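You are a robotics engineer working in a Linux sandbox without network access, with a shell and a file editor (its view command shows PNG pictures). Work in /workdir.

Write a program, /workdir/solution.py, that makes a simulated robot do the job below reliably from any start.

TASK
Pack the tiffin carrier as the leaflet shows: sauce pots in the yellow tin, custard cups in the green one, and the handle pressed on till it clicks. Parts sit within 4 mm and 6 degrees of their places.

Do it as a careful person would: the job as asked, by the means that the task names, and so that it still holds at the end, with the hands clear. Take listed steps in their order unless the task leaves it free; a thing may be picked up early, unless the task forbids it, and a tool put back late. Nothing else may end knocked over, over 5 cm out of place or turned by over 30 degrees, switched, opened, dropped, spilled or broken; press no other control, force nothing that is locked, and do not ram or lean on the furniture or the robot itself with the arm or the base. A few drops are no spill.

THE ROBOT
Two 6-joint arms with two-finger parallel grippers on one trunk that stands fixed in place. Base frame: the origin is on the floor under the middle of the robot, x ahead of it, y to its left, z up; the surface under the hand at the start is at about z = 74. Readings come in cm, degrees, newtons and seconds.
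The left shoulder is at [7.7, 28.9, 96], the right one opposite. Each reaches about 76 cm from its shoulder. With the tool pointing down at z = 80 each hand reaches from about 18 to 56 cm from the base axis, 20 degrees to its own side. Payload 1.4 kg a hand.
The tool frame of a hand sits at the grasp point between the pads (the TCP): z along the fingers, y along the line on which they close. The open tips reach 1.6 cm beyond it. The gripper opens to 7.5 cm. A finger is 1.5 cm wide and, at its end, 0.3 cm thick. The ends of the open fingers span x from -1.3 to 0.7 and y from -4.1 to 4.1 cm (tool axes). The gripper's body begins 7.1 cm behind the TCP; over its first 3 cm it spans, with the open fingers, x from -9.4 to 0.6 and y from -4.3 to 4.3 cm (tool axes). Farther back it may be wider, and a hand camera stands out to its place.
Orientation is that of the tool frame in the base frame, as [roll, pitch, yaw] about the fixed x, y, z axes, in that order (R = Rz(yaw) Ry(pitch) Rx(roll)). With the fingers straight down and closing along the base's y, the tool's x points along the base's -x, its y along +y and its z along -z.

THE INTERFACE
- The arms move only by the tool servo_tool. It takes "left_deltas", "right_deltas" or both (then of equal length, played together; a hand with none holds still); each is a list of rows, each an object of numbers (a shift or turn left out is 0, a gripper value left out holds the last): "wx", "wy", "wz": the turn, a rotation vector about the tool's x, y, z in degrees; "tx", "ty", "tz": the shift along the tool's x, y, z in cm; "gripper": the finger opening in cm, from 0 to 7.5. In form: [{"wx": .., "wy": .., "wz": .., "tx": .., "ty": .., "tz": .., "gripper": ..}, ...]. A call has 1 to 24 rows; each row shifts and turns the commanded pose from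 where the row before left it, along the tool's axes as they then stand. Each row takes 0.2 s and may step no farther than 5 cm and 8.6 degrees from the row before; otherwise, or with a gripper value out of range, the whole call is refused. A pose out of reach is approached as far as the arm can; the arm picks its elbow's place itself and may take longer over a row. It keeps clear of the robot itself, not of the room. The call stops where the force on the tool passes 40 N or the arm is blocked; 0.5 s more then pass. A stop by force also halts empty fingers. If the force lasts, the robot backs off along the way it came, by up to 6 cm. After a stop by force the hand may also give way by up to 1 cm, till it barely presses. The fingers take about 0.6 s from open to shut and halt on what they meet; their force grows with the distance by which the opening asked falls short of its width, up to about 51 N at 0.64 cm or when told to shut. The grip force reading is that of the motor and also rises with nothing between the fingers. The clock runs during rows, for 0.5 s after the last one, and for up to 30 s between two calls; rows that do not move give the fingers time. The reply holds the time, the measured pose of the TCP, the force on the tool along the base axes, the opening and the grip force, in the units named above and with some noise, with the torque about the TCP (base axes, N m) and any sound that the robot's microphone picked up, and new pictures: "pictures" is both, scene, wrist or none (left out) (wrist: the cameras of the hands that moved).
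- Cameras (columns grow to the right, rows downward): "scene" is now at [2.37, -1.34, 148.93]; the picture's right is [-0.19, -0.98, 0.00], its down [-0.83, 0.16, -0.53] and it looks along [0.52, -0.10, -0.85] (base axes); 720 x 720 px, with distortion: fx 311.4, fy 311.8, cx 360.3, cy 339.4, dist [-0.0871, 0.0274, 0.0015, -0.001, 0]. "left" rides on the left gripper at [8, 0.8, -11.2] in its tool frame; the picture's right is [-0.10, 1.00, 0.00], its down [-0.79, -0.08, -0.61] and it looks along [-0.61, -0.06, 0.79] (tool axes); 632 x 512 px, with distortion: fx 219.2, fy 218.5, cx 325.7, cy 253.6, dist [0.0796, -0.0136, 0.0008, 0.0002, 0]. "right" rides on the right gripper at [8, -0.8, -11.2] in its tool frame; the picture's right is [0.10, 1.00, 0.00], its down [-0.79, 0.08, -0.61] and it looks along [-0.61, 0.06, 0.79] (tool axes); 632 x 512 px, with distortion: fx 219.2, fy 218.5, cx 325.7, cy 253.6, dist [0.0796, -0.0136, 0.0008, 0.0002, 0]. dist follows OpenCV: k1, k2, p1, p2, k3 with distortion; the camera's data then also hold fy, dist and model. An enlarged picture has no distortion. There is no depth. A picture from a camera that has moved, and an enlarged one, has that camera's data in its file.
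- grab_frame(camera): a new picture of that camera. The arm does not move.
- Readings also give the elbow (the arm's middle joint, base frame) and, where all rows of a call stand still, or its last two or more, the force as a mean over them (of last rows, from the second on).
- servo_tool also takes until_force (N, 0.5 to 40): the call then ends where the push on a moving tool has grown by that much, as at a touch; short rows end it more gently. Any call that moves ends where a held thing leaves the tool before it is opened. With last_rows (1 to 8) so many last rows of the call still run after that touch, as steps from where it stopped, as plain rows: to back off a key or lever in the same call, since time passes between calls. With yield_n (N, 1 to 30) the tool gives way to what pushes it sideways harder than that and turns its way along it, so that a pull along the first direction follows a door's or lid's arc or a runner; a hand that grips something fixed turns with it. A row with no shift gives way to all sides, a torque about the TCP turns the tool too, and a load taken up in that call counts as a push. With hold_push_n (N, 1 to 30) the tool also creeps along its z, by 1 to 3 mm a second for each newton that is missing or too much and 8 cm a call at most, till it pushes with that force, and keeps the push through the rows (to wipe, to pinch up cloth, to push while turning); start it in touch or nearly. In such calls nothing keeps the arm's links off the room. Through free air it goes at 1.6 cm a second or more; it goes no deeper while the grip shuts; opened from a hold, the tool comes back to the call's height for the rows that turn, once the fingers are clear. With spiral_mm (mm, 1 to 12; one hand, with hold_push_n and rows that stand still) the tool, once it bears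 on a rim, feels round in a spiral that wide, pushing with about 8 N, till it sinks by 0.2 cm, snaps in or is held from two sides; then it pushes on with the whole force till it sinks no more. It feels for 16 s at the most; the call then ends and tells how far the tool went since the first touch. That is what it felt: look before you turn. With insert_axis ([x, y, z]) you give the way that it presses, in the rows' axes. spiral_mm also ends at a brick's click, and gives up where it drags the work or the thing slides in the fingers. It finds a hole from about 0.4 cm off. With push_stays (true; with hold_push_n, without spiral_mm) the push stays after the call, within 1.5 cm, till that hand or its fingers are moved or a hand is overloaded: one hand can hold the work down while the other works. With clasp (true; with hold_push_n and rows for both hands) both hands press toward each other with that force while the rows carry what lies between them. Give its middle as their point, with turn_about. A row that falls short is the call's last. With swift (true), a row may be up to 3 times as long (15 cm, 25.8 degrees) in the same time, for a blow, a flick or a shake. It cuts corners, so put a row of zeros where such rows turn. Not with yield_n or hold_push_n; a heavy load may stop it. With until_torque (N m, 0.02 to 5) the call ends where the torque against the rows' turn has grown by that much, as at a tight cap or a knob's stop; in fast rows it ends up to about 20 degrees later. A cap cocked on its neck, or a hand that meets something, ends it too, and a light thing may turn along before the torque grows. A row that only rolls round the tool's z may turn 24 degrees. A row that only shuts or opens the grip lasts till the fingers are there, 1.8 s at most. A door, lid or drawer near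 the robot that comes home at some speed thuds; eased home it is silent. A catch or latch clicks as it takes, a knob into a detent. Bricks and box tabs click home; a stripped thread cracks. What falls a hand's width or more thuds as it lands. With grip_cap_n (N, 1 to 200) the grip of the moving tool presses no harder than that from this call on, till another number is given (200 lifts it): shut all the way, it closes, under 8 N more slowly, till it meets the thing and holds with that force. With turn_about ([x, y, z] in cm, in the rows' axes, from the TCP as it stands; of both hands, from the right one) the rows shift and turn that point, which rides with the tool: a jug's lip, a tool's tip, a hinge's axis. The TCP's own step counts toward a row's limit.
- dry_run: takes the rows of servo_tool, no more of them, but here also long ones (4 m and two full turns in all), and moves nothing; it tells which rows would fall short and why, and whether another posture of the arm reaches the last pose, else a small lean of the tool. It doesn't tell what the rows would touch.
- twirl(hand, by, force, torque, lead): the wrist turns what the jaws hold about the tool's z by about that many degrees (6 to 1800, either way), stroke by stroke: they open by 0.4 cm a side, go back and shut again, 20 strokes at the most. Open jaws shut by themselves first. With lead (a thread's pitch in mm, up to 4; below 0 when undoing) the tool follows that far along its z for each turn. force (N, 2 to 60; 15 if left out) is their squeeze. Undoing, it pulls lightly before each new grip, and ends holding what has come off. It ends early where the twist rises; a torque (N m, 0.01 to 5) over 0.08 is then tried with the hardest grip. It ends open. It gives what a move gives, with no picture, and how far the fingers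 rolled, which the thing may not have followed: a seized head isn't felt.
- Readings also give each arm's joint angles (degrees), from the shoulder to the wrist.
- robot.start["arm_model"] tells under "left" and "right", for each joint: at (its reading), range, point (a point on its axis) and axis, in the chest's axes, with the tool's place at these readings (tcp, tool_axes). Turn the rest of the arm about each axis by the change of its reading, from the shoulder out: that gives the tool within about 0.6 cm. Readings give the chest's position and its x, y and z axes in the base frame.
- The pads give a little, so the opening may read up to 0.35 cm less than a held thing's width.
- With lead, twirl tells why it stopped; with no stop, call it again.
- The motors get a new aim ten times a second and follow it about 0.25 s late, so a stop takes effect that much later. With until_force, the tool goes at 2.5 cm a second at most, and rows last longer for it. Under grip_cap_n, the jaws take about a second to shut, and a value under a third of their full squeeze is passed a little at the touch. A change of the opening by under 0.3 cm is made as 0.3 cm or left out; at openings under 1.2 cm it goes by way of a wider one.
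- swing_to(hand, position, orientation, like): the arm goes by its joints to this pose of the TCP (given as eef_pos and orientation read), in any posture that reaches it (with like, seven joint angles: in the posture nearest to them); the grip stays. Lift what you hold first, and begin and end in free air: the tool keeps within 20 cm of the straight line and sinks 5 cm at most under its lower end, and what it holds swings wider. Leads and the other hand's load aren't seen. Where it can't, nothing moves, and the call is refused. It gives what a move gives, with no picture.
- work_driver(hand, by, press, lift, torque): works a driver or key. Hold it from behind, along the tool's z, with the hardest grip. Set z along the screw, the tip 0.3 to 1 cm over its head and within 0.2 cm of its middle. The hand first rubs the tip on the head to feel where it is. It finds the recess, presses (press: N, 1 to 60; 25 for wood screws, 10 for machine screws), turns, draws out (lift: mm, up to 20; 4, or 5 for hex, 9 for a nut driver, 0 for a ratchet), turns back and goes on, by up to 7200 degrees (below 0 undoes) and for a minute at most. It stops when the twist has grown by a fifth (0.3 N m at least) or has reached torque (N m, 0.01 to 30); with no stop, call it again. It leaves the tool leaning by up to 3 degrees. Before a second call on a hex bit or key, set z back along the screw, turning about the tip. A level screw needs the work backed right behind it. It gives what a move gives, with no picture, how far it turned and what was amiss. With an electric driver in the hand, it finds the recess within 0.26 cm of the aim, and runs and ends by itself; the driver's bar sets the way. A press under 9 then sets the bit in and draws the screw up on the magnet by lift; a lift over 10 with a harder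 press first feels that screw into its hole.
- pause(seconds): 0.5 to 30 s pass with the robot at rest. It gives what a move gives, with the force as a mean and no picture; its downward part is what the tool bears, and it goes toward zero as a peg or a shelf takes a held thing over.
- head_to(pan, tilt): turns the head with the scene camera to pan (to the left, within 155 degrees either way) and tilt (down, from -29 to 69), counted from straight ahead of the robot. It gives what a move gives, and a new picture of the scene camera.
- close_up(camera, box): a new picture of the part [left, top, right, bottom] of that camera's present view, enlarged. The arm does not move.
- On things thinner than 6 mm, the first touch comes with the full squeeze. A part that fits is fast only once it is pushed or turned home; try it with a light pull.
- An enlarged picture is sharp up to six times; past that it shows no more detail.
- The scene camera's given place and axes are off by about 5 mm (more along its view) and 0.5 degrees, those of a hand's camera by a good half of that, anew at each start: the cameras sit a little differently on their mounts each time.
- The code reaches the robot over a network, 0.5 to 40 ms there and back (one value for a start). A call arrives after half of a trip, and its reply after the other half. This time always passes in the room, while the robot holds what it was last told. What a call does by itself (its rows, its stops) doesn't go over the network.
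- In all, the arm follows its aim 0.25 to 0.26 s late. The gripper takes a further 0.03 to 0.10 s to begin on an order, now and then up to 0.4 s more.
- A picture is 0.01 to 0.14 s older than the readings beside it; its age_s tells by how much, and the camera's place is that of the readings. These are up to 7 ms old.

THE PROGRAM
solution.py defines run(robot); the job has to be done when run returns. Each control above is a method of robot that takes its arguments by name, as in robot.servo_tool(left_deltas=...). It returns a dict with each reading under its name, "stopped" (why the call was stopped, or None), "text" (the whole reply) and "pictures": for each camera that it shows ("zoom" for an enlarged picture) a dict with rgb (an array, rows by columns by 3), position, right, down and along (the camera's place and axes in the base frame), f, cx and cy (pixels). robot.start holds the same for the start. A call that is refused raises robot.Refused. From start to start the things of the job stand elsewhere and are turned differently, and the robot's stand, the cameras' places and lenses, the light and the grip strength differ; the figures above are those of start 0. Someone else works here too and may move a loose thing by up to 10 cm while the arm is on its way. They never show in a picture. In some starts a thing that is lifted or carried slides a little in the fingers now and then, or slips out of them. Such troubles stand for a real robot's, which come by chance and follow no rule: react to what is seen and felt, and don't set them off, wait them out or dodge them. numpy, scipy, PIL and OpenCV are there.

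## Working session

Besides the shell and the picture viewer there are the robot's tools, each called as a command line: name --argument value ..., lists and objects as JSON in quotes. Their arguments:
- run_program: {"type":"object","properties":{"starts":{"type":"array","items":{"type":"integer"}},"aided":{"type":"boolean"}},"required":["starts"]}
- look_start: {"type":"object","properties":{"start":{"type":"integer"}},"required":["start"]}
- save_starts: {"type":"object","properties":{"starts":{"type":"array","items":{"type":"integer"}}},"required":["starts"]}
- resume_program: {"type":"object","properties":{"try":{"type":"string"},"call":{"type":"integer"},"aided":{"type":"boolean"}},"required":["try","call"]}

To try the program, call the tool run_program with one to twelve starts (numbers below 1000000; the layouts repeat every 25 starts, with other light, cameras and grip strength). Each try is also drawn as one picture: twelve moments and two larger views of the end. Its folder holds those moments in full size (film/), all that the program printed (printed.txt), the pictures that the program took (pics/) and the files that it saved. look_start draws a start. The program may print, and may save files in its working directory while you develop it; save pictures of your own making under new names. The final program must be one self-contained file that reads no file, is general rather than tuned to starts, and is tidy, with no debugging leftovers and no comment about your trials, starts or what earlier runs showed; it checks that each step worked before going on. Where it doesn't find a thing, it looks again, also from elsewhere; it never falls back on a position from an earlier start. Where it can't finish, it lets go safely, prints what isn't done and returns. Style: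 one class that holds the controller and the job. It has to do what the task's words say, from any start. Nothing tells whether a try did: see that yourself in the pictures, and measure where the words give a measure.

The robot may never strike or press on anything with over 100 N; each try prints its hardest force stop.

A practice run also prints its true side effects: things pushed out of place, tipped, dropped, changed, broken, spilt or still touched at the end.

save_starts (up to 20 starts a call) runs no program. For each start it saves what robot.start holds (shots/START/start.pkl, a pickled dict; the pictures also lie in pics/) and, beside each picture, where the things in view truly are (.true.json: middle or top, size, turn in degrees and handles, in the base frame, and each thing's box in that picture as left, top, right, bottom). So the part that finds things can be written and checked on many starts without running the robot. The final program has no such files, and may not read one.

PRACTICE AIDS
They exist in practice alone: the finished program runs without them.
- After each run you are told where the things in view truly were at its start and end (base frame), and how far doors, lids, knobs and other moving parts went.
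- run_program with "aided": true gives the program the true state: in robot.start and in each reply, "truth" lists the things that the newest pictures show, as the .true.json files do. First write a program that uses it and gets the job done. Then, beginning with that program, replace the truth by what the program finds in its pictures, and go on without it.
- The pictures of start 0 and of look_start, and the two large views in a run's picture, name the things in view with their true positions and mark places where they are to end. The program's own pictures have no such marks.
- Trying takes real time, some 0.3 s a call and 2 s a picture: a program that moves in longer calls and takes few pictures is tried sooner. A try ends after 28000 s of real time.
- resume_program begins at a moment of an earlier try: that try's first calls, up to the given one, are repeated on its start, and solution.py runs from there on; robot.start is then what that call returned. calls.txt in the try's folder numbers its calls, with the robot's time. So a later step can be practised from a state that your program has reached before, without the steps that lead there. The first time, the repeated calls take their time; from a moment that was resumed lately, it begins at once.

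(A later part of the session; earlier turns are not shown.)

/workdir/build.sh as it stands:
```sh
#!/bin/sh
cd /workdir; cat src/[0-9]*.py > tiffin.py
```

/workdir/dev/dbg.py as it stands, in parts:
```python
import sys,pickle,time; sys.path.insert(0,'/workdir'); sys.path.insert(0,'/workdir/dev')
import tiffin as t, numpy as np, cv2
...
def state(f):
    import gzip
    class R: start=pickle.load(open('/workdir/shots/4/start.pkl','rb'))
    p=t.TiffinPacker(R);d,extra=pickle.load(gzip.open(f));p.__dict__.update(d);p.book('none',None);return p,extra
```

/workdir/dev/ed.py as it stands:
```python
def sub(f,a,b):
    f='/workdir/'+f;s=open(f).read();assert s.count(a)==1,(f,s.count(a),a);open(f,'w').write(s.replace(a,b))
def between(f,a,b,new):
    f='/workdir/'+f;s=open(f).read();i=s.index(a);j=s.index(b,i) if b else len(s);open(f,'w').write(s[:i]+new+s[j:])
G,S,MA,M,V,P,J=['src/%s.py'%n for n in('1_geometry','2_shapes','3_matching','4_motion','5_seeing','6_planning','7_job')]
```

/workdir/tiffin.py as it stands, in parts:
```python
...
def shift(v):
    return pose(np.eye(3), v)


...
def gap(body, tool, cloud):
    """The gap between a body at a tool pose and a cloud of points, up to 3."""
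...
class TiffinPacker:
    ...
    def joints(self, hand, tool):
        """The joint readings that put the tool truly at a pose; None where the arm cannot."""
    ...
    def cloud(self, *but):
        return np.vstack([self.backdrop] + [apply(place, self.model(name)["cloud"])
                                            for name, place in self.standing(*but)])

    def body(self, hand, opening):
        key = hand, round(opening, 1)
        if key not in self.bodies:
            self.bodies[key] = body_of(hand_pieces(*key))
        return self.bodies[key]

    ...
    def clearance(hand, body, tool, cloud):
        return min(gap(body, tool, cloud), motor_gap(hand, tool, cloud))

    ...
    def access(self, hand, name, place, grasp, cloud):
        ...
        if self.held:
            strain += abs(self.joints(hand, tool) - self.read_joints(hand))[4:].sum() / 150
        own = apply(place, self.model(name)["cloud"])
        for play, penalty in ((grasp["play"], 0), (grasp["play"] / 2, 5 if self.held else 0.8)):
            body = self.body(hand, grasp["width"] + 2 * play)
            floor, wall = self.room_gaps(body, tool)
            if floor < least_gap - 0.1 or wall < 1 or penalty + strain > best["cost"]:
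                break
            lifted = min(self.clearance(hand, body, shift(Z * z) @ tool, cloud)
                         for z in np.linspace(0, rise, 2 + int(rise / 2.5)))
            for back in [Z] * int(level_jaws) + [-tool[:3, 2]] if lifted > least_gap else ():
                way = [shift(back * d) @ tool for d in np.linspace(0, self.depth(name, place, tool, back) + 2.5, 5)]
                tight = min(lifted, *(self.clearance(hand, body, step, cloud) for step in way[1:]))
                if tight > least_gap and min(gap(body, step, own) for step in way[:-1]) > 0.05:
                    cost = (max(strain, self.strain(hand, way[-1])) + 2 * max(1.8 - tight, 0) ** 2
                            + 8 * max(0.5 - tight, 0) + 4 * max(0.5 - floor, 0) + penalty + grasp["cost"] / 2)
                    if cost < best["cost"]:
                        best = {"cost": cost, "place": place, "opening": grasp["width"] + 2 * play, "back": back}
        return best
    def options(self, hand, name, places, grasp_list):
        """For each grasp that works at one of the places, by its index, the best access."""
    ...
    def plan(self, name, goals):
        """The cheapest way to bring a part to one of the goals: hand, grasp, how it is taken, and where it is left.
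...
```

run_program --starts '[104,87,100,101,102,105,107,111]' --aided true

```text
start 104: the program ran to its end; ended at 735 s after 589 calls; force stops 0; side effects: none; picture: runs/043_start104/film.png
truly, at the start (base frame, cm): carrier frame middle [46.9, -10.3, 82.8], turned -89.0 degrees; blue tin middle [37.0, 9.6, 76.5], turned 168.0 degrees; yellow tin middle [31.2, -10.1, 76.5], turned 78.0 degrees; green tin middle [39.0, -29.0, 76.5], turned -90.0 degrees; sauce pot middle [54.9, 8.6, 75.4], turned -6.0 degrees; sauce pot middle [51.4, 20.6, 75.4], turned -91.0 degrees; custard cup middle [33.6, -42.6, 75.3], turned 132.0 degrees; custard cup middle [35.3, -50.8, 75.3], turned -77.0 degrees; cream lid middle [62.8, -10.5, 75.6], turned -23.0 degrees; carrier handle middle [61.2, -37.5, 75.7], turned -45.0 degrees; peg board middle [60.8, -43.3, 75.1], turned -114.0 degrees
truly, at the end (base frame, cm): carrier frame middle [45.5, -11.6, 82.8], turned -64.0 degrees; blue tin middle [45.6, -11.7, 77.3], turned 116.0 degrees; yellow tin middle [45.5, -11.7, 81.8], turned 115.0 degrees; green tin middle [45.5, -11.6, 86.3], turned -64.0 degrees; sauce pot middle [46.7, -14.1, 81.4], turned 35.0 degrees; cream lid middle [45.5, -11.5, 89.7], turned -28.0 degrees; carrier handle middle [45.5, -11.6, 93.2], turned 115.0 degrees
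The tiffin carrier is packed.
packed 9

start 87: the program ran to its end; ended at 741 s after 592 calls; force stops 0; side effects: none; picture: runs/043_start87/film.png
truly, at the start (base frame, cm): carrier frame middle [44.8, -3.4, 82.8], turned -158.0 degrees; blue tin middle [37.7, 31.6, 76.5], turned -72.0 degrees; yellow tin middle [36.6, 13.8, 76.5], turned 179.0 degrees; green tin middle [44.1, -41.5, 76.5], turned -91.0 degrees; sauce pot middle [56.5, 14.5, 75.4], turned -168.0 degrees; sauce pot middle [64.2, 34.1, 75.4], turned 143.0 degrees; custard cup middle [51.9, -18.7, 75.3], turned -154.0 degrees; custard cup middle [35.5, -21.0, 75.3], turned -153.0 degrees; cream lid middle [63.1, -17.5, 75.6], turned 174.0 degrees; carrier handle middle [63.1, -42.1, 75.9], turned -142.0 degrees; peg board middle [61.2, -35.5, 75.1], turned -125.0 degrees
truly, at the end (base frame, cm): carrier frame middle [42.3, -5.6, 82.8], turned 123.0 degrees; blue tin middle [42.3, -5.8, 77.3], turned -57.0 degrees; yellow tin middle [42.2, -5.7, 81.8], turned -57.0 degrees; green tin middle [42.2, -5.7, 86.3], turned -57.0 degrees; sauce pot middle [43.7, -8.0, 81.4], turned -134.0 degrees; custard cup middle [40.7, -3.5, 85.8], turned -116.0 degrees; custard cup middle [43.7, -8.0, 85.8], turned -29.0 degrees; cream lid middle [42.3, -5.8, 89.7], turned -164.0 degrees; carrier handle middle [42.3, -5.6, 93.2], turned 123.0 degrees
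The tiffin carrier is packed.
packed 9

start 100: the program ran to its end; ended at 767 s after 628 calls; force stops 0; side effects: none; picture: runs/043_start100/film.png
truly, at the start (base frame, cm): carrier frame middle [52.9, -10.4, 82.8], turned -91.0 degrees; blue tin middle [37.3, 4.7, 76.5], turned -93.0 degrees; yellow tin middle [58.4, 9.3, 76.5], turned -112.0 degrees; green tin middle [34.0, -17.1, 76.5], turned 77.0 degrees; sauce pot middle [39.2, 32.4, 75.4], turned -88.0 degrees; sauce pot middle [45.0, 22.3, 75.4], turned 9.0 degrees; custard cup middle [50.7, -58.1, 75.3], turned 162.0 degrees; custard cup middle [42.5, -50.2, 75.3], turned -115.0 degrees; cream lid middle [55.1, -27.2, 75.6], turned 86.0 degrees; carrier handle middle [37.6, -40.8, 74.9], turned 148.0 degrees; peg board middle [57.0, -41.0, 75.1], turned -90.0 degrees
truly, at the end (base frame, cm): carrier frame middle [46.6, -12.0, 82.8], turned -61.0 degrees; blue tin middle [46.7, -12.0, 77.3], turned -61.0 degrees; yellow tin middle [46.6, -11.9, 81.8], turned -61.0 degrees; green tin middle [46.6, -12.0, 86.3], turned 119.0 degrees; sauce pot middle [47.9, -14.4, 81.4], turned -104.0 degrees; sauce pot middle [45.4, -9.4, 81.4], turned -169.0 degrees; custard cup middle [48.0, -14.5, 85.8], turned 70.0 degrees; cream lid middle [46.6, -11.9, 89.7], turned 110.0 degrees; carrier handle middle [46.6, -12.0, 93.2], turned 119.0 degrees
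The tiffin carrier is packed.
packed 9

start 101: the program ran to its end; ended at 698 s after 548 calls; force stops 0; side effects: none; picture: runs/043_start101/film.png
truly, at the start (base frame, cm): carrier frame middle [44.2, -7.7, 82.8], turned 178.0 degrees; blue tin middle [32.9, 12.2, 76.5], turned 17.0 degrees; yellow tin middle [52.4, 11.8, 76.5], turned 76.0 degrees; green tin middle [34.0, -24.0, 76.5], turned -90.0 degrees; sauce pot middle [50.9, 27.8, 75.4], turned 101.0 degrees; sauce pot middle [50.9, 34.9, 75.4], turned -148.0 degrees; custard cup middle [31.6, -36.2, 75.3], turned 119.0 degrees; custard cup middle [24.2, -22.9, 75.3], turned 66.0 degrees; cream lid middle [49.3, -22.2, 75.6], turned 76.0 degrees; carrier handle middle [49.0, -45.9, 75.8], turned -105.0 degrees; peg board middle [51.9, -38.2, 75.1], turned -63.0 degrees
truly, at the end (base frame, cm): carrier frame middle [42.5, -6.9, 82.8], turned 122.0 degrees; blue tin middle [42.5, -7.0, 77.3], turned -58.0 degrees; yellow tin middle [42.5, -6.9, 81.8], turned -59.0 degrees; green tin middle [42.6, -6.8, 86.3], turned -58.0 degrees; sauce pot middle [44.0, -8.9, 81.4], turned -161.0 degrees; cream lid middle [42.5, -6.7, 89.7], turned 93.0 degrees; carrier handle middle [42.5, -6.9, 93.2], turned 122.0 degrees
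The tiffin carrier is packed.
packed 9

start 102: the program ran to its end; ended at 925 s after 723 calls; force stops 0; side effects: none; picture: runs/043_start102/film.png
truly, at the start (base frame, cm): carrier frame middle [50.9, -11.9, 82.8], turned -46.0 degrees; blue tin middle [32.2, 11.8, 76.5], turned -122.0 degrees; yellow tin middle [52.2, 5.8, 76.5], turned 4.0 degrees; green tin middle [28.2, -28.2, 76.5], turned 94.0 degrees; sauce pot middle [61.0, 24.3, 75.4], turned 120.0 degrees; sauce pot middle [39.9, 32.1, 75.4], turned 17.0 degrees; custard cup middle [41.6, -27.4, 75.3], turned -70.0 degrees; custard cup middle [27.0, -49.9, 75.3], turned 171.0 degrees; cream lid middle [54.7, -31.3, 75.6], turned -168.0 degrees; carrier handle middle [54.3, -49.5, 75.2], turned 159.0 degrees; peg board middle [45.7, -45.0, 75.1], turned -69.0 degrees; copper cooler middle [32.0, 80.6, 79.1], turned -90.0 degrees
truly, at the end (base frame, cm): carrier frame middle [46.3, -13.2, 82.8], turned -68.0 degrees; blue tin middle [46.4, -13.3, 77.3], turned 112.0 degrees; yellow tin middle [46.4, -13.3, 81.8], turned -68.0 degrees; green tin middle [46.3, -13.3, 86.3], turned 112.0 degrees; sauce pot middle [45.3, -10.9, 81.4], turned -158.0 degrees; cream lid middle [46.3, -13.2, 89.7], turned -146.0 degrees; carrier handle middle [46.3, -13.2, 93.2], turned 112.0 degrees; peg board middle [45.7, -45.0, 75.1], turned -69.0 degrees
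The tiffin carrier is packed.
packed 9

start 105: the program ran to its end; ended at 757 s after 648 calls; force stops 0; side effects: none; picture: runs/043_start105/film.png
truly, at the start (base frame, cm): carrier frame middle [37.6, -11.2, 82.8], turned 82.0 degrees; blue tin middle [38.6, 17.0, 76.5], turned -101.0 degrees; yellow tin middle [56.0, 5.0, 76.5], turned 118.0 degrees; green tin middle [36.8, -31.1, 76.5], turned -126.0 degrees; sauce pot middle [31.7, 34.0, 75.4], turned 178.0 degrees; sauce pot middle [50.3, 21.4, 75.4], turned -131.0 degrees; custard cup middle [54.9, -13.1, 75.3], turned -73.0 degrees; custard cup middle [31.4, -51.2, 75.3], turned -122.0 degrees; cream lid middle [54.9, -25.5, 75.6], turned 80.0 degrees; carrier handle middle [53.3, -48.8, 74.9], turned 177.0 degrees; peg board middle [57.0, -36.0, 75.1], turned -90.0 degrees
truly, at the end (base frame, cm): carrier frame middle [42.0, -8.2, 82.8], turned 121.0 degrees; blue tin middle [42.1, -8.3, 77.3], turned -59.0 degrees; yellow tin middle [42.2, -8.3, 81.8], turned 121.0 degrees; green tin middle [42.1, -8.2, 86.3], turned -59.0 degrees; sauce pot middle [40.8, -6.0, 81.4], turned 61.0 degrees; sauce pot middle [43.6, -10.6, 81.4], turned -44.0 degrees; cream lid middle [42.1, -8.4, 89.7], turned 109.0 degrees; carrier handle middle [42.0, -8.2, 93.2], turned 121.0 degrees
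The tiffin carrier is packed.
packed 9

start 107: the program ran to its end; ended at 778 s after 656 calls; force stops 0; side effects: none; picture: runs/043_start107/film.png
truly, at the start (base frame, cm): carrier frame middle [48.0, -5.0, 82.8], turned -90.0 degrees; blue tin middle [41.8, 15.2, 76.5], turned 89.0 degrees; yellow tin middle [60.1, 35.1, 76.5], turned 147.0 degrees; green tin middle [35.1, -10.0, 76.5], turned -88.0 degrees; sauce pot middle [40.7, 41.3, 75.4], turned -179.0 degrees; sauce pot middle [33.0, 29.5, 75.4], turned -143.0 degrees; custard cup middle [39.0, -30.7, 75.3], turned -18.0 degrees; custard cup middle [48.9, -48.7, 75.3], turned -162.0 degrees; cream lid middle [51.8, -21.4, 75.6], turned 91.0 degrees; carrier handle middle [63.0, -47.7, 75.5], turned -61.0 degrees; peg board middle [62.6, -38.9, 75.1], turned -128.0 degrees
truly, at the end (base frame, cm): carrier frame middle [47.2, -7.9, 82.8], turned -56.0 degrees; blue tin middle [47.2, -8.0, 77.3], turned 124.0 degrees; yellow tin middle [47.1, -8.0, 81.8], turned -56.0 degrees; green tin middle [47.3, -8.0, 86.3], turned -56.0 degrees; sauce pot middle [48.6, -10.2, 81.4], turned 157.0 degrees; sauce pot middle [45.7, -5.7, 81.4], turned 23.0 degrees; custard cup middle [48.6, -10.1, 85.8], turned 107.0 degrees; custard cup middle [45.6, -5.8, 85.8], turned 96.0 degrees; cream lid middle [47.2, -7.9, 89.7], turned 110.0 degrees; carrier handle middle [47.2, -7.9, 93.2], turned 123.0 degrees
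The tiffin carrier is packed.
packed 9

start 111: the program ran to its end; ended at 797 s after 635 calls; force stops 0; side effects: none; picture: runs/043_start111/film.png
truly, at the start (base frame, cm): carrier frame middle [36.8, 1.3, 82.8], turned -10.0 degrees; blue tin middle [36.9, 23.7, 76.5], turned 4.0 degrees; yellow tin middle [55.2, 15.2, 76.5], turned 67.0 degrees; green tin middle [33.2, -19.3, 76.5], turned -101.0 degrees; sauce pot middle [25.9, 39.7, 75.4], turned -177.0 degrees; sauce pot middle [41.8, 41.7, 75.4], turned 26.0 degrees; custard cup middle [29.2, -43.0, 75.3], turned -82.0 degrees; custard cup middle [48.7, -41.2, 75.3], turned 42.0 degrees; cream lid middle [57.4, -18.7, 75.6], turned 134.0 degrees; carrier handle middle [56.3, -3.0, 74.9], turned 4.0 degrees; peg board middle [52.0, -31.0, 75.1], turned -90.0 degrees
truly, at the end (base frame, cm): carrier frame middle [36.4, 0.5, 82.8], turned -46.0 degrees; blue tin middle [36.5, 0.5, 77.3], turned -46.0 degrees; yellow tin middle [36.5, 0.6, 81.8], turned 134.0 degrees; green tin middle [36.5, 0.5, 86.3], turned -46.0 degrees; sauce pot middle [34.7, 2.4, 81.4], turned 78.0 degrees; sauce pot middle [38.5, -1.6, 81.4], turned 43.0 degrees; custard cup middle [34.6, 2.3, 85.8], turned 56.0 degrees; cream lid middle [36.6, 0.6, 89.7], turned 163.0 degrees; carrier handle middle [36.4, 0.5, 93.2], turned 134.0 degrees
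The tiffin carrier is packed.
packed 9
```

```bash
cd /workdir; ./sm 043; python3 dev/st2.py runs/043_* 2>&1 | tail -20
```

```text
== runs/043_start100 14 plans 628   767s  The tiffin carrier is packed.
478   594s TROUBLE the right arm was stopped: stopped in row 7 (right hand): the held thing left the tool; the commanded pose is now the measured one
   TEXT heard: snap
== runs/043_start101 13 plans 548   697s  The tiffin carrier is packed.
   TEXT heard: snap
== runs/043_start102 18 plans 723   925s  The tiffin carrier is packed.
 60    67s TROUBLE the blue tin is not where it was
131   153s TROUBLE the left arm was stopped: stopped in row 10 (left hand): the held thing left the tool; the commanded pose is now the measured one
512   634s TROUBLE the second cup has slid too far in the fingers
550   685s TROUBLE the second cup has slid too far in the fingers
   TEXT heard: snap
== runs/043_start104 14 plans 589   735s  The tiffin carrier is packed.
368   437s TROUBLE the right arm was stopped: stopped in row 9 (right hand): the held thing left the tool; the commanded pose is now the measured one
   TEXT heard: snap
== runs/043_start105 14 plans 648   757s  The tiffin carrier is packed.
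129   137s TROUBLE the yellow tin is not where it was
   TEXT heard: snap
== runs/043_start107 17 plans 656   778s  The tiffin carrier is packed.
 32    35s TROUBLE the frame is not where it was
131   156s TROUBLE the left arm was stopped: stopped in row 9 (left hand): the held thing left the tool; the commanded pose is now the measured one
   TEXT heard: thud
384   473s TROUBLE the right arm was stopped: stopped in row 9 (right hand): the held thing left the tool; the commanded pose is now the measured one
   TEXT heard: thud
402   498s TROUBLE the right arm was stopped: stopped in row 8 (right hand): the held thing left the tool; the commanded pose is now the measured one
   TEXT heard: snap
== runs/043_start111 15 plans 635   796s  The tiffin carrier is packed.
 66    77s TROUBLE the left arm was stopped: stopped in row 7 (left hand): the held thing left the tool; the commanded pose is now the measured one
267   302s TROUBLE the second pot lies too askew in the fingers to be put in its place
   TEXT heard: thud
295   358s TROUBLE the right arm was stopped: stopped in row 10 (right hand): the held thing left the tool; the commanded pose is now the measured one
   TEXT heard: snap
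== runs/043_start87 13 plans 592   741s  The tiffin carrier is packed.
   TEXT heard: snap
```

View /workdir/runs/043_start102/film.png

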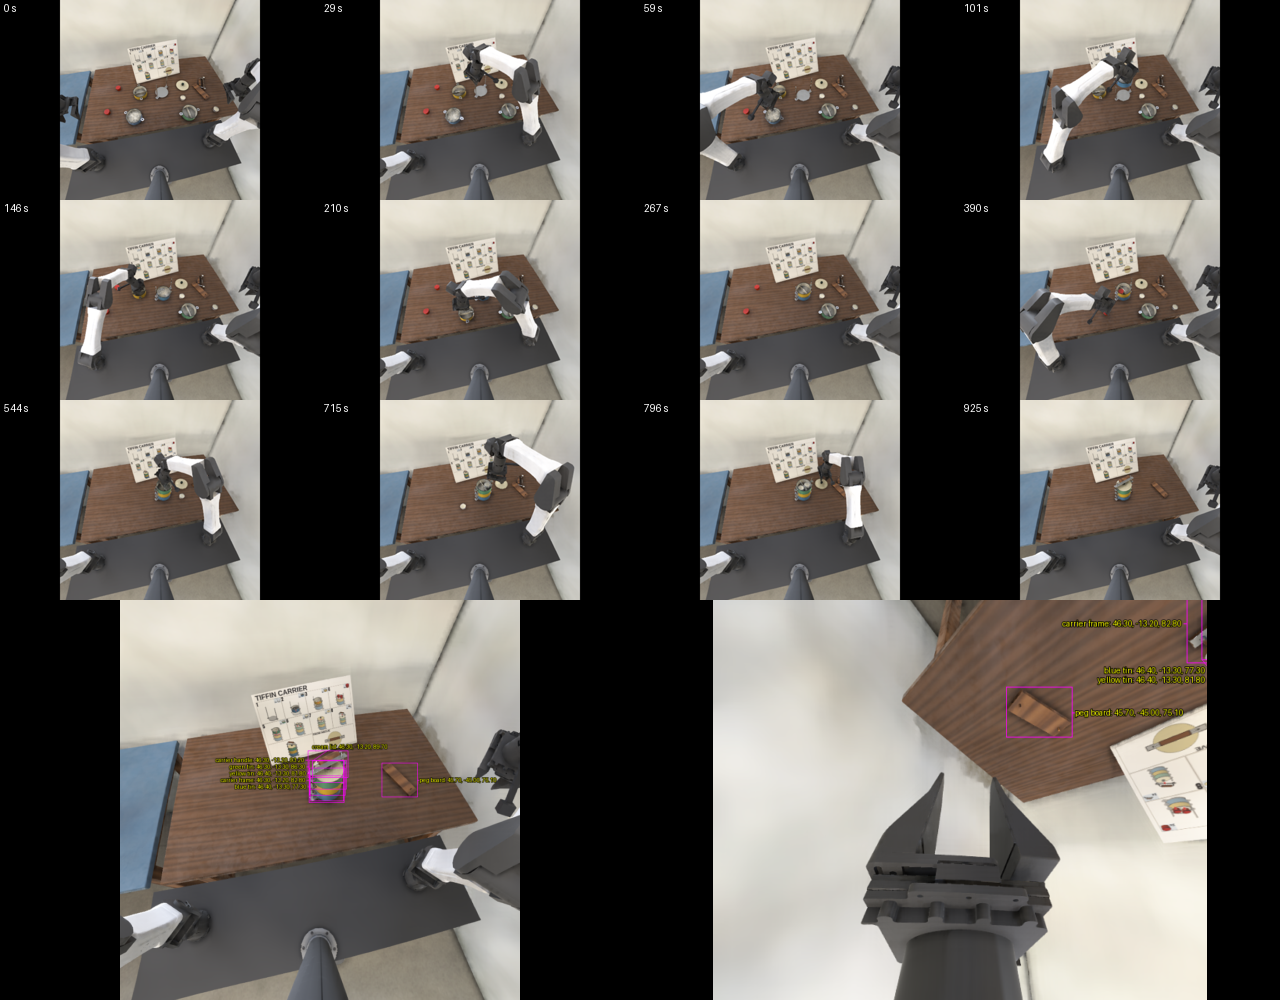

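```bash
cd /workdir; ./ctx 043_start102 470 600 | cut -c1-220 | head -150; cat dev/st2.py
```

```text
470 590s settle 6 from [-0.06 0.14 -5.38 -0.27 -0.35 -0. ] to [0.05 0.07 -0.07 -0.28 0.5 -0.57]
471 590s fit#242 scene frame q0.65 d [0. -0. -0. 0.04 0.03 0.02] [0.3 -0.6 -0.2] -0
472 590s fit#243 hand first cup q0.65 d [-0.01 0.01 -0.01 -0.2 0.02 -0. ] 
473 590s fit#244 hand frame q0.72 d [-0.1 0.17 0.04 -0.22 -0.13 0.37] 
473 590s fit#245 scene first cup q0.44 d [-0.72 -0.07 -0.47 -0.05 -0.19 -0. ] [-0.5 -0.5 -0.9]
473 590s MISS [-0.06 0.22 -0.01] [-0.04 0.23 -0.02] z 10.6
479 597s settle 6 from [-0.03 0.25 -0.02 -0.38 0.45 -0.27] to [0.11 0.03 -0.08 -0.29 0.49 -0.56]
480 597s fit#246 scene frame q0.64 d [0. -0. -0. 0.03 0.03 0.02] [0.3 -0.6 -0.2] -0
482 597s fit#247 hand frame q0.65 d [0.01 0.06 -0.03 0.23 -0.17 -0.01] 
482 597s fit#248 scene first cup q0.32 d [-0.65 -0.03 -0.39 -0.21 -0.17 -0. ] [-0.4 -0.5 -0.8]
482 597s MISS [0.08 0.04 -0.07] [0.12 0.06 -0.07] z 10.6
484 602s straight rest [0.23 0.1 0.17 0.33 -0.5 -0.02] open 5.57 grip 0.0
486 610s travel right [20.6 -46.9 107.6] rest [-0.4 -0.3 -0.7 1.3 1.6 -0.5] q [-44. -15. 94. 82. 90. 1.]
489 610s fit#249 scene handle q0.81 d [-0. 0. 0. -0. -0. 0.01] [-0.6 -0.1 0.3] -0
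489 610s fit#250 scene handle q0.80 d [-0. 0. 0. -11.07 4.32 0.71] [-0.6 -0.1 0.3] -0
489 610s fit#251 scene handle q0.60 d [0.18 -0.13 -0. 4.15 -2.1 -0.11] [-0.4 -0.3 0.3] -0
489 610s SURVEY missing [] table 73.73 handle [-0.6 -0.1 0.3] -0; frame [0.4 -0.5 -0.2] -1
490 610s fit#252 scene frame q0.73 d [-0.01 -0.03 0. 0.01 0.03 0.09] [0.3 -0.6 -0.2] -0
490 610s fit#253 scene first cup q0.82 d [-0.1 -0.07 -0. -0.04 0.41 -0. ] [0.2 -0.5 -0.2]
490 610s fit#254 scene first cup q0.27 d [0.83 1.14 0. -0.03 0.1 -0.01] [-0.8 5.7 -0.2]
490 610s PACKED first cup [-2.72 0.14 10.47] lean 0.4 true [([2.75, -0.14, 11.8], 0)]
490 610s fit#255 scene frame q0.75 d [0.01 -0. 0. 0.01 0.04 0.02] [0.3 -0.6 -0.2] -0
490 610s PLAN second cup right grasp [-0. 0. 2.9] lean 8 direct [45.6 -11.3 84.2] yaw 112 cost 0.1 1.0s
491 617s travel right [26.9 -50. 80.5] rest [-0. 0.3 -0.1 -0.7 0.3 0.7] q [-42. 35. 102. 56. 88. 1.]
492 617s fit#256 hand second cup q0.83 d [-0.31 -0.23 0.06 -0.22 0.69 -0.01] 
493 618s settle 1 from [-0.26 0.09 -2.03 -0.87 0.73 0.52] to [0.15 0. 0. 0.13 -0.64 0.07]
494 618s fit#257 hand second cup q0.83 d [-0.05 -0.07 0.02 -0.17 0.35 -0. ] 
495 620s straight rest [-0. 0.11 -0.07 0.4 0.13 -0.06] open 5.57 grip 0.1
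496 620s fit#258 hand second cup q0.83 d [-0.01 0.01 0.01 0.06 0.08 -0. ] 
497 620s settle 1 from [-0.01 0.12 -0.47 0.43 0.17 -0.06] to [0.01 0.05 0. 0.02 0.14 -0.22]
499 625s straight rest [0.09 -0.07 0.01 -0.01 0.01 0.2 ] open 4.03 grip 12.3
500 625s fit#259 hand second cup q0.84 d [-0.02 -0.04 0.02 0.16 0.01 -0.01] 
502 632s travel right [45.6 -11.3 92.6] rest [0.3 0.4 0.6 0.7 -1.1 -0.2] q [16. 40. 66. 79. 82. 98.]
503 632s fit#260 scene frame q0.68 d [0.01 -0. 0. 0.02 0.03 0.07] [0.3 -0.6 -0.2] -0
505 632s fit#261 hand frame q0.77 d [-0.12 0.81 -0.03 1.04 -0.02 0.27] 
505 632s fit#262 scene second cup q0.74 d [-0.2 0.04 0.2 -0.08 0.86 -0.02] [0. -0.4 -0.1]
505 632s MISS [0.27 1.14 0.77] [0.28 1.14 0.66] z 16.0
506 634s settle 1 from [0.22 1.06 0.72 1.68 -1.11 0.15] to [-0.05 0.06 -0.1 0.32 0.43 -0.19]
507 634s fit#263 scene frame q0.70 d [0.01 -0. 0. 0.02 0.03 0.05] [0.3 -0.6 -0.2] -0
509 634s fit#264 hand frame q0.77 d [0.08 0.01 -0.03 0.19 -0.14 0.05] 
509 634s fit#265 scene second cup q0.76 d [-0.25 0.05 0.3 -0.2 0.95 -0.01] [0.1 -0.4 -0.1]
509 634s MISS [-0.02 0.1 -0.05] [-0.03 0.09 -0.08] z 16.0
510 634s fit#266 scene frame q0.70 d [0.01 -0. 0. 0.02 0.03 0.05] [0.3 -0.6 -0.2] -0
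512 634s fit#267 hand frame q0.75 d [0. -0.03 -0.08 0.09 0.03 0.01] 
512 634s fit#268 scene second cup q0.74 d [-0.24 0.08 0.36 -0.04 0.82 -0.01] [0.1 -0.4 -0. ]
512 634s TROUBLE the second cup has slid too far in the fingers
513 637s straight rest [-0.16 -0.13 0.05 -0.26 0.27 0.23] open 4.03 grip 13.3
515 642s travel right [29.2 -10. 79.6] rest [-0.1 0.1 -0.1 -0.1 -0.1 0.1] q [27. 21. 126. 36. 81. 101.]
516 642s fit#269 hand second cup q0.85 d [-0.02 0.07 0.05 3.11 0.81 -0.02] 
517 643s settle 1 from [-0.09 0.1 -2.38 -3.2 -0.94 0.08] to [0.01 0.08 0.03 -0.27 -0.29 -0.11]
518 644s straight rest [-0.08 -0.19 -0.04 0.11 0.34 -0.12] open 4.05 grip 12.9
520 647s straight rest [0.07 0.07 -0.25 -0.21 0.36 0.03] open 5.64 grip 0.0
522 654s travel right [20.5 -46.8 107.4] rest [-0.3 -0.6 -0.1 -0.1 0.7 -0.7] q [-44. -15. 94. 82. 90. 1.]
525 654s fit#270 scene handle q0.82 d [0. -0. -0. 0.01 0. -0.01] [-0.6 -0.1 0.3] -0
525 654s fit#271 scene handle q0.82 d [0. 0. 0. -11.05 4.31 0.7 ] [-0.6 -0.1 0.3] -0
525 654s fit#272 scene handle q0.59 d [0.18 -0.12 0.01 4.13 -2.03 -0.13] [-0.4 -0.3 0.3] -0
525 654s SURVEY missing [] table 73.73 handle [-0.6 -0.1 0.3] -0; frame [0.4 -0.5 -0.2] -0
526 654s fit#273 scene frame q0.73 d [-0.02 -0.03 0. 0.01 0.03 0.03] [0.3 -0.6 -0.2] -0
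526 654s fit#274 scene first cup q0.83 d [-0.1 -0.07 -0. -0.04 0.41 -0. ] [0.2 -0.5 -0.2]
526 654s fit#275 scene first cup q0.20 d [1.27 0.13 0.01 1.91 -0.39 0.01] [-0.3 4.6 -0.2]
526 654s PACKED first cup [-2.72 0.14 10.47] lean 0.4 true [([2.75, -0.14, 11.8], 0)]
526 654s fit#276 scene frame q0.75 d [0.01 -0. 0. 0. 0.04 0.02] [0.3 -0.6 -0.2] -0
526 654s PLAN second cup right grasp [-0. 0. 2.9] lean 8 direct [45.6 -11.3 84.2] yaw 112 cost 0.1 1.7s
528 664s travel right [29.4 -9.8 80.5] rest [-0.4 0.2 -0.1 -0.9 -0.7 0.5] q [39. 39. 96. 58. 88. -7.]
529 664s fit#277 hand second cup q0.80 d [-0.16 -0.22 -0.12 -0.66 0.8 -0.01] 
531 666s settle 2 from [-0.55 0.03 -2.19 -1.39 -0.18 0.42] to [-0.06 0.1 0.04 0.73 0.67 0.03]
532 666s fit#278 hand second cup q0.80 d [-0.02 0.03 0.04 -0.18 0.34 -0. ] 
533 668s straight rest [-0.09 -0.03 -0.08 0.36 0.42 -0.04] open 5.64 grip 0.1
534 668s fit#279 hand second cup q0.80 d [-0.04 0.02 0.03 -0.04 0.38 -0. ] 
535 668s settle 1 from [-0.11 -0.01 -0.47 0.34 0.55 -0.01] to [-0.05 -0.02 -0.07 0.37 0.13 -0.07]
537 673s straight rest [0.04 -0.03 -0.16 -0.15 0.13 -0. ] open 4.08 grip 13.0
538 673s fit#280 hand second cup q0.84 d [0.08 0.06 0.26 0.01 -0.03 -0.01] 
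540 683s travel right [45.6 -11.2 92.4] rest [0.3 -0.2 -0.1 0.2 -0.2 0.2] q [17. 39. 66. 79. 81. 99.]
541 683s fit#281 scene frame q0.69 d [0.01 -0. 0. 0.02 0.02 0.07] [0.3 -0.6 -0.2] -0
542 683s fit#282 hand second cup q0.81 d [-0.01 -0.03 0.04 1.14 0.51 -0.02] 
543 683s fit#283 hand frame q0.77 d [0.28 0.1 0.17 0.31 -0.62 -0.04] 
543 683s fit#284 scene second cup q0.69 d [-0.11 0.03 0.14 0.18 0.66 0. ] [0.2 -0.4 -0.2]
543 683s MISS [0.5 -0.09 0.03] [0.52 -0.09 0.08] z 16.0
544 685s settle 1 from [0.45 -0.06 0.06 -0.61 -1.27 0.22] to [-0.05 -0.14 -0.09 -0.6 -0.57 0.24]
545 685s fit#285 scene frame q0.70 d [0.01 -0. 0. 0.02 0.03 0.05] [0.3 -0.6 -0.2] -0
547 685s fit#286 hand frame q0.75 d [0.05 -0.03 -0.01 -0.01 -0.05 -0.05] 
547 685s fit#287 scene second cup q0.68 d [-0.1 0.04 0.17 0.2 0.34 0. ] [0.2 -0.5 -0.2]
547 685s MISS [0.01 -0.2 -0.14] [0.02 -0.2 -0.09] z 16.0
548 685s fit#288 scene frame q0.69 d [0.01 -0. 0. 0.02 0.03 0.05] [0.3 -0.6 -0.2] -0
550 685s fit#289 hand frame q0.76 d [-0.01 -0.01 0.01 0.01 0.03 -0.02] 
550 685s fit#290 scene second cup q0.72 d [-0.08 0.03 0.13 0.23 0.28 0. ] [0.2 -0.5 -0.2]
550 685s TROUBLE the second cup has slid too far in the fingers
551 689s straight rest [0. 0.04 0.23 0.32 -0.16 -0.01] open 4.07 grip 11.4
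555 703s travel right [39.3 3.9 79.4] rest [0.1 0. -0.3 -0.4 -0.3 -0.4] q [52. 60. 59. 67. 95. -85.]
558 705s settle 2 from [0.05 0.04 -2.47 -0.37 -0.26 -0.43] to [-0.09 -0.2 -0.05 -0.1 0.49 0.1 ]
559 707s straight rest [-0.06 0.11 -0.21 0.15 0.17 -0.07] open 4.07 grip 11.9
561 710s straight rest [0.05 0.14 0.05 0.15 -0.13 0.02] open 5.57 grip 0.1
564 722s travel right [20.6 -46.9 107.4] rest [-0.3 -0.3 -0.6 1.3 1.8 -0.2] q [-44. -15. 94. 81. 90. 1.]
567 722s fit#291 scene handle q0.83 d [-0. 0. 0. 0.01 0. 0. ] [-0.6 -0.1 0.3] -0
567 722s fit#292 scene handle q0.83 d [-0. 0. 0. -11.05 4.32 0.71] [-0.6 -0.1 0.3] -0
567 722s fit#293 scene handle q0.60 d [0.18 -0.12 0.01 4.34 -2.08 -0.15] [-0.4 -0.3 0.3] -0
567 722s SURVEY missing [] table 73.73 handle [-0.6 -0.1 0.3] -0; frame [0.4 -0.5 -0.2] -0
568 722s fit#294 scene frame q0.73 d [-0.02 -0.03 0. 0.01 0.03 0.03] [0.3 -0.6 -0.2] -0
568 722s fit#295 scene first cup q0.83 d [-0.1 -0.07 -0. -0.04 0.4 -0. ] [0.2 -0.5 -0.3]
568 722s fit#296 scene first cup q0.26 d [0.63 1.02 0. 0.76 0.58 -0.01] [-1. 5.5 -0.2]
568 722s PACKED first cup [-2.72 0.14 10.47] lean 0.4 true [([2.75, -0.14, 11.8], 0)]
568 722s fit#297 scene frame q0.75 d [0.01 -0. 0. 0.01 0.04 0.02] [0.3 -0.6 -0.2] -0
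568 722s PLAN second cup right grasp [-0. 0. 2.9] lean 8 direct [45.6 -11.3 84.2] yaw 112 cost 0.3 2.1s
571 737s travel right [39.1 3.9 80.5] rest [-0.2 0.8 0.3 1.1 -0.6 0. ] q [52. 60. 58. 69. 97. -85.]
572 737s fit#298 hand second cup q0.79 d [0.31 -0.04 0.23 -0.08 -0.48 -0. ] 
574 739s settle 2 from [0.04 0.74 -1.49 1.16 -0.99 -0.09] to [-0.08 -0.11 -0.12 -0.57 -0.37 -0.24]
575 739s fit#299 hand second cup q0.81 d [-0.26 0.11 -0.01 -0.03 0.07 -0. ] 
576 740s straight rest [-0.08 0.11 0.04 -0.03 -0.12 0.33] open 5.57 grip 0.0
577 740s fit#300 hand second cup q0.81 d [-0.02 0.04 -0. -0.12 -0.1 -0. ] 
578 741s settle 1 from [-0.09 0.15 -0.35 -0.06 -0.16 0.4 ] to [0.03 0.07 0.02 -0.12 -0.84 -0.39]
580 745s straight rest [0.31 0.29 0.33 0.53 -0.75 -0.02] open 4.05 grip 11.5
581 745s fit#301 hand second cup q0.84 d [-0.06 -0.06 0.02 -0.04 -0.12 -0.01] 
584 759s travel right [45.6 -11.2 92.5] rest [-0.1 0.1 -0.5 0.1 0.9 0.3] q [17. 43. 57. 83. 82. 83.]
585 759s fit#302 scene frame q0.71 d [0. -0. 0. 0.02 0.04 0.01] [0.3 -0.6 -0.2] -0
587 759s fit#303 hand frame q0.77 d [-0.09 0. -0.09 0.23 0.43 0.04] 
587 759s fit#304 scene second cup q0.81 d [-0.22 0.05 0.3 -0.03 0.67 -0. ] [0.1 -0.4 -0. ]
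587 759s MISS [-0.18 0.08 -0.55] [-0.16 0.09 -0.61] z 16.0
588 760s settle 1 from [-0.11 0.07 -0.58 0.31 1.22 0.34] to [0. 0.02 -0.1 0.4 0.59 -0.26]
589 760s fit#305 scene frame q0.71 d [0. -0. 0. 0.02 0.04 0.01] [0.3 -0.6 -0.2] -0
591 760s fit#306 hand frame q0.76 d [0.02 -0.05 0.01 0.07 0.04 -0.07] 
591 760s fit#307 scene second cup q0.79 d [-0.17 -0.02 0.28 0.11 0.57 -0. ] [0.1 -0.5 -0.1]
591 760s MISS [-0.01 0.03 -0.1 ] [-0.02 0.02 -0.13] z 16.0
592 760s fit#308 scene frame q0.71 d [0.01 -0. 0. 0.02 0.04 0.02] [0.3 -0.6 -0.2] -0
594 760s fit#309 hand frame q0.76 d [0.01 -0.03 0.02 0.13 0.03 -0.02] 
594 760s fit#310 scene second cup q0.76 d [-0.22 0.09 0.25 0.11 0.49 -0. ] [0.1 -0.4 -0.1]
594 760s MISS [-0. 0. -5.42] [-0.02 -0.01 -5.45] z 10.6
600 768s settle 6 from [0.02 -0.02 -5.43 0.34 0.54 -0.31] to [-0.01 0.08 0.08 -0.37 -0.31 -0.07]
from dbg import *
import re,glob,collections,sys,gzip
rows=collections.defaultdict(list)
for d in sorted(sum([glob.glob('/workdir/runs/%s_start*'%a) for a in sys.argv[1:]],[])):
    ss=sorted(glob.glob(d+'/s[0-9]*.pkz'),key=lambda f:int(re.search(r'/s(\d+)_',f)[1]))
    if not ss: continue
    F=pickle.load(gzip.open(ss[-1]))[0]['places']['frame'];R=F[:2,:2]
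    last={};allr=[]
    for l in open(d+'/log.txt'):
        m=re.search(r'(NOT PACKED|PACKED) (.*?) \[(.*?)\] lean ([\d.]+) true (.*)',l)
        if not m or not m[5].strip(): continue
        tr=eval(m[5])
        if tr: last[m[2]]=(np.array(m[3].split(),float)[:2],[np.array(x[0][:2]) for x in tr])
    # sign of the frame
    def cost(s): return sum(min(np.linalg.norm(s*x-e) for x in xs) for e,xs in last.values())
    s=min((1,-1),key=cost);out=''
    for n,(e,xs) in last.items():
        x=min((s*x for x in xs),key=lambda x:np.linalg.norm(x-e));k=n.split()[-1]
        slot=np.array([np.sign(e[0])*2.65,0]) if k in('pot','cup') else np.zeros(2)
        rows[k].append(np.r_[R@(e-x),R@(x-slot),R@(e-slot)]);out+=' %s%s'%(k[0],(R@(e-x)).round(2))
    print(d[-11:],re.sub(r' +',' ',out).replace('[ ','['))
for k,r in rows.items():
    r=np.array(r);print(k,len(r),'meas-true mean',r[:,:2].mean(0),'sd',r[:,:2].std(0),'| true mean',r[:,2:4].mean(0),'sd',r[:,2:4].std(0),'| meas mean',r[:,4:].mean(0),'sd',r[:,4:].std(0))
```

```bash
cd /workdir; cat > /tmp/e1.py <<'E'
import sys;sys.path.insert(0,'/workdir/dev')
from ed import *
sub(P,'''            lifted = min(self.clearance(hand, body, shift(Z * z) @ tool, cloud)
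                         for z in np.linspace(0, rise, 2 + int(rise / 2.5)))
''','''            lifted = min(self.clearance(hand, jaws, shift(Z * z) @ tool, cloud)
                         for jaws in (body, self.body(hand, grasp["width"]))
                         for z in np.linspace(0, rise, 2 + int(rise / 2.5)))
''')
E
python3 /tmp/e1.py; ./build.sh; ls runs/043_start102/s*second_cup*; cat > /tmp/pl.py <<'E'
import sys;sys.path.insert(0,'/workdir/dev')
from dbg import *
import glob
for f in sys.argv[1:]:
    p,(name,goals)=state(f);t0=time.time()
    hand,grasp,way,g=p.plan(name,goals);w=p.options(hand,name,g,{0:grasp})[0];tool=w['place']@grasp['tool']
    print(f,hand,'cost %.2f %.2f'%(way['cost'],w['cost']),p.joints(hand,tool).round(0),'shut gap %.2f'%t.gap(p.body(hand,grasp['width']),tool,p.cloud(name)),'%.1fs'%(time.time()-t0))
E
python3 /tmp/pl.py runs/043_start102/s*second_cup*; ./ctx 043_start111 245 330 | cut -c1-200 | grep -v "scene handle"
```

```text
runs/043_start102/s490_second_cup.pkz
runs/043_start102/s526_second_cup.pkz
runs/043_start102/s568_second_cup.pkz
runs/043_start102/s490_second_cup.pkz right cost 0.07 5.64 [16. 46. 67. 73. 81. 83.] shut gap 0.59 1.9s
runs/043_start102/s526_second_cup.pkz right cost 0.07 5.54 [17. 46. 67. 72. 81. 83.] shut gap 0.59 2.8s
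runs/043_start102/s568_second_cup.pkz right cost 0.34 5.56 [16. 46. 67. 72. 81. 83.] shut gap 0.59 2.9s
246 272s straight rest [-0.2 0.04 -0.09 0.19 0.51 0.07] open 5.57 grip 0.1
247 277s travel left [21.7 45.2 107.5] rest [0. 0.1 -0. -0.3 0.1 0.1] q [-45. -14. 94. 82. 90. 0.]
250 277s SURVEY missing [] table 73.70 handle [0.1 -0.3 0.2] 0; frame [0.5 -0.4 -0.2] 1
251 277s fit#131 scene frame q0.80 d [-0.02 -0.01 -0. -0.05 0.02 0.03] [0.5 -0.4 -0.2] 1
251 277s fit#132 scene first pot q0.28 d [-0.52 0.41 -0. -1.93 -0.74 -0.06] [3.4 -3.8 -0.3]
251 277s fit#133 scene first pot q0.91 d [0.1 -0.07 -0. -0.05 0.34 -0. ] [0.4 -0.5 -0.3]
251 277s PACKED first pot [2.53 -0.08 5.99] lean 0.3 true [([-2.55, 0.05, 7.4], 0)]
251 277s fit#134 scene frame q0.81 d [0. 0.01 -0. -0.06 0.03 -0.01] [0.5 -0.4 -0.2] 1
251 277s PLAN second pot right grasp [-0.3 0. 3.1] lean 8 direct [38.6 -1.8 79.7] yaw 134 cost 0.2 2.3s
254 290s travel right [26.6 13.7 80.9] rest [-0.2 0.4 -0.1 0.1 0.4 0.5] q [65. 56. 57. 55. 92. 17.]
255 290s fit#135 hand second pot q0.84 d [0.09 0.3 0. -0.31 -0.06 0. ] 
256 292s settle 1 from [0.01 0.82 -1.99 0.25 0.21 0.62] to [-0.17 0.04 -0.03 -0.24 0.09 0.06]
257 292s fit#136 hand second pot q0.85 d [-0.16 0. -0.1 -0.38 0.32 -0. ] 
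258 293s straight rest [-0.18 -0.27 -0.38 -0.93 0.31 0. ] open 5.63 grip 0.2
259 293s fit#137 hand second pot q0.82 d [-0.05 -0.03 -0.05 -0.22 0.27 -0. ] 
264 298s settle 5 from [-0.18 -0.26 -0.82 -1.04 0.42 0.01] to [-0.01 -0.09 0.04 -0.21 0.46 -0.19]
266 302s straight rest [0.12 0.42 0.33 1.16 -0.5 -0.03] open 4.06 grip 13.3
267 302s fit#138 hand second pot q0.80 d [0.29 0.39 0.54 0.47 -0.4 0.01] 
267 302s TROUBLE the second pot lies too askew in the fingers to be put in its place
270 310s travel right [28. 15.8 79.2] rest [-0.1 0.1 -0.5 -0.6 0. 0.3] q [69. 62. 49. 65. 81. -101.]
272 311s settle 1 from [-0.13 0.07 -2.73 -0.57 0.04 0.35] to [-0.02 -0.22 -0.11 -0.36 0.1 0.01]
273 313s straight rest [-0.13 0.01 -0.1 -0.07 0.02 -0.14] open 4.06 grip 14.0
275 316s straight rest [0.1 0.35 0.34 1.05 -0.3 0.04] open 5.57 grip 0.0
278 329s travel right [21.4 -45.9 107.1] rest [-0.7 0.2 -1.5 1.4 1.4 -0.3] q [-44. -13. 90. 83. 90. 1.]
281 329s SURVEY missing [] table 73.70 handle [0.1 -0.3 0.2] 0; frame [0.5 -0.4 -0.2] 1
282 329s fit#142 scene frame q0.79 d [-0.02 -0.01 -0. -0.06 0.02 0.03] [0.5 -0.4 -0.2] 1
282 329s fit#143 scene first pot q0.26 d [-0.79 0.35 -0. -1.45 -1.48 0.02] [3.1 -3.9 -0.3]
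282 329s fit#144 scene first pot q0.93 d [0.1 -0.07 -0. -0.19 0.21 -0. ] [0.4 -0.5 -0.3]
282 329s PACKED first pot [2.53 -0.08 5.99] lean 0.3 true [([-2.55, 0.05, 7.4], 0)]
282 329s fit#145 scene frame q0.81 d [0. 0.01 -0. -0.06 0.03 -0.01] [0.5 -0.4 -0.2] 1
282 329s PLAN second pot right grasp [-0.3 0. 3.1] lean 8 direct [38.6 -1.8 79.7] yaw 134 cost 2.5 3.2s
285 346s travel right [27.6 15.9 80.7] rest [-0.3 0.9 -0.2 0.2 -0.3 0.2] q [68. 60. 50. 67. 81. -101.]
286 346s fit#146 hand second pot q0.64 d [0.28 0.06 0.16 0.85 2.74 0. ] 
287 348s settle 1 from [0.07 0.91 -2.15 0.97 1.33 -0.59] to [-0.06 0.03 0.01 0.24 0.17 0.1 ]
288 348s fit#147 hand second pot q0.84 d [-0.13 0. -0.05 -0.06 -1.92 -0. ] 
289 349s straight rest [-0.08 -0.41 -0.38 -0.94 -0.21 0.18] open 5.57 grip 0.0
290 349s fit#148 hand second pot q0.83 d [-0.31 0.09 -0.07 -0.35 -1.17 0. ] 
291 350s settle 1 from [-0.35 -0.32 -0.78 -1.09 -0.51 0.52] to [-0.09 -0.05 -0. -0.19 -0.61 -0.04]
293 354s straight rest [0.15 0.49 0.64 1.13 -0.42 -0.1 ] open 4.06 grip 14.6
294 354s fit#149 hand second pot q0.86 d [-0.13 0.11 0.12 0.33 -0.96 0.02] 
 TEXT heard: thud
295 358s TROUBLE the right arm was stopped: stopped in row 10 (right hand): the held thing left the tool; the commanded pose is now the meas
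298 370s travel right [21.3 -45.8 107. ] rest [0.4 -0.5 -0.3 0.7 0.2 0.1] q [-45. -16. 95. 82. 90. 0.]
302 370s SMALL#153 second pot [27.7 14.4 75.6] lean 82 best q by stance [0.32, 0.81, 0.37] true ([27.4, 14.9, 76.0], 82)
302 370s SURVEY missing [] table 73.70 handle [0.1 -0.3 0.2] 0; frame [0.5 -0.4 -0.2] 1
303 370s fit#154 scene frame q0.81 d [-0.02 -0.01 -0. -0.06 0.02 0.02] [0.5 -0.4 -0.2] 1
303 370s fit#155 scene first pot q0.29 d [-1.25 0.16 -0. -0.29 1.61 -0.01] [2.7 -4.1 -0.3]
303 370s fit#156 scene first pot q0.91 d [0.1 -0.07 -0. -0.08 0.3 -0. ] [0.4 -0.5 -0.3]
303 370s PACKED first pot [2.53 -0.08 5.99] lean 0.3 true [([-2.55, 0.05, 7.4], 0)]
303 370s fit#157 scene frame q0.82 d [0. 0.01 -0. -0.06 0.03 -0.01] [0.5 -0.4 -0.2] 1
303 370s PLAN second pot left grasp [-0.6 0. 2.4] lean 40 direct [41.1 16. 74. ] yaw 0 cost 0.3 94.1s
304 406s travel left [28.4 15. 81.6] rest [0.1 -0.1 0.2 0. -1.1 -0.4] q [8. 41. 110. 59. 61. 47.]
305 406s fit#158 hand second pot q0.72 d [-0.23 -0.3 0.58 0.06 -0.23 0.89] 
306 408s settle 1 from [-0.07 -0.4 -1.27 0.01 -0.88 0.16] to [-0.05 -0.03 -0.11 -0.44 -1.01 0.19]
307 408s fit#159 hand second pot q0.69 d [0.07 -0. 0.14 0.32 -0.39 0.41] 
308 410s straight rest [-0.07 0.06 0.03 -0.08 -0.32 0.34] open 5.57 grip 0.1
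309 410s fit#160 hand second pot q0.61 d [-0.04 0.04 0.03 0.07 -0.12 0.27] 
310 411s settle 1 from [-0.11 0.1 -0.36 -0.08 -0.34 0.45] to [0.07 0.1 -0.1 -0.62 -0.9 -0.21]
312 416s straight rest [-0.37 0.01 -0.12 0.02 0.98 -0.04] open 4.1 grip 14.1
313 416s fit#161 hand second pot q0.74 d [-0.01 0.03 0.14 0.11 -0.27 0.78] 
314 425s travel left [42.9 20. 79.4] rest [0.3 -0.2 0.1 -0.2 -0.6 0.5] q [16. 20. 130. -1. 97. 18.]
315 425s fit#162 hand second pot q0.65 d [0.02 -0.01 -0.01 -0.1 -0.12 0.03] 
316 426s settle 1 from [0.32 -0.16 -2.05 -0.23 -0.64 0.5 ] to [-0.01 0.16 -0.13 0.13 0.07 -0.04]
317 428s straight rest [0.04 -0.13 0.12 -0.1 -0.15 -0.2 ] open 4.1 grip 14.2
319 431s straight rest [-0.42 0.09 -0.4 0.41 1.46 -0.03] open 5.6 grip 0.1
321 438s travel left [21.8 45.7 107.3] rest [-0.1 0.6 0.2 0.6 0.6 0.6] q [-45. -15. 95. 82. 89. 0.]
325 438s SMALL#166 second pot [43. 19.8 75.1] lean 0 best q by stance [0.86, 0, 0] true ([42.8, 20.2, 75.4], 0)
325 438s SURVEY missing [] table 73.70 handle [0.1 -0.3 0.2] 0; frame [0.5 -0.4 -0.2] 1
326 438s fit#167 scene frame q0.80 d [-0.02 -0.01 -0. -0.05 0.02 0.02] [0.5 -0.4 -0.2] 1
326 438s fit#168 scene first pot q0.27 d [-1.27 0.15 -0. -0.22 1.54 -0.01] [2.6 -4.1 -0.3]
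326 438s fit#169 scene first pot q0.89 d [0.1 -0.07 -0. -0.12 0.29 -0. ] [0.4 -0.5 -0.3]
326 438s PACKED first pot [2.53 -0.08 5.99] lean 0.3 true [([-2.55, 0.05, 7.4], 0)]
326 438s fit#170 scene frame q0.81 d [0. 0.01 -0. -0.06 0.03 -0.01] [0.5 -0.4 -0.2] 1
326 438s PLAN second pot left grasp [-0.6 0. 3.1] lean 35 direct [38.6 -1.8 79.7] yaw 134 cost 1.3 4.0s
328 448s travel left [42.4 19.9 80.4] rest [-0.5 -0.4 -0. -0.7 -0.1 -0.9] q [15. 18. 131. -2. 92. 2.]
329 448s fit#171 hand second pot q0.75 d [0.52 0.09 -0.42 0.91 0.32 -0. ] 
```

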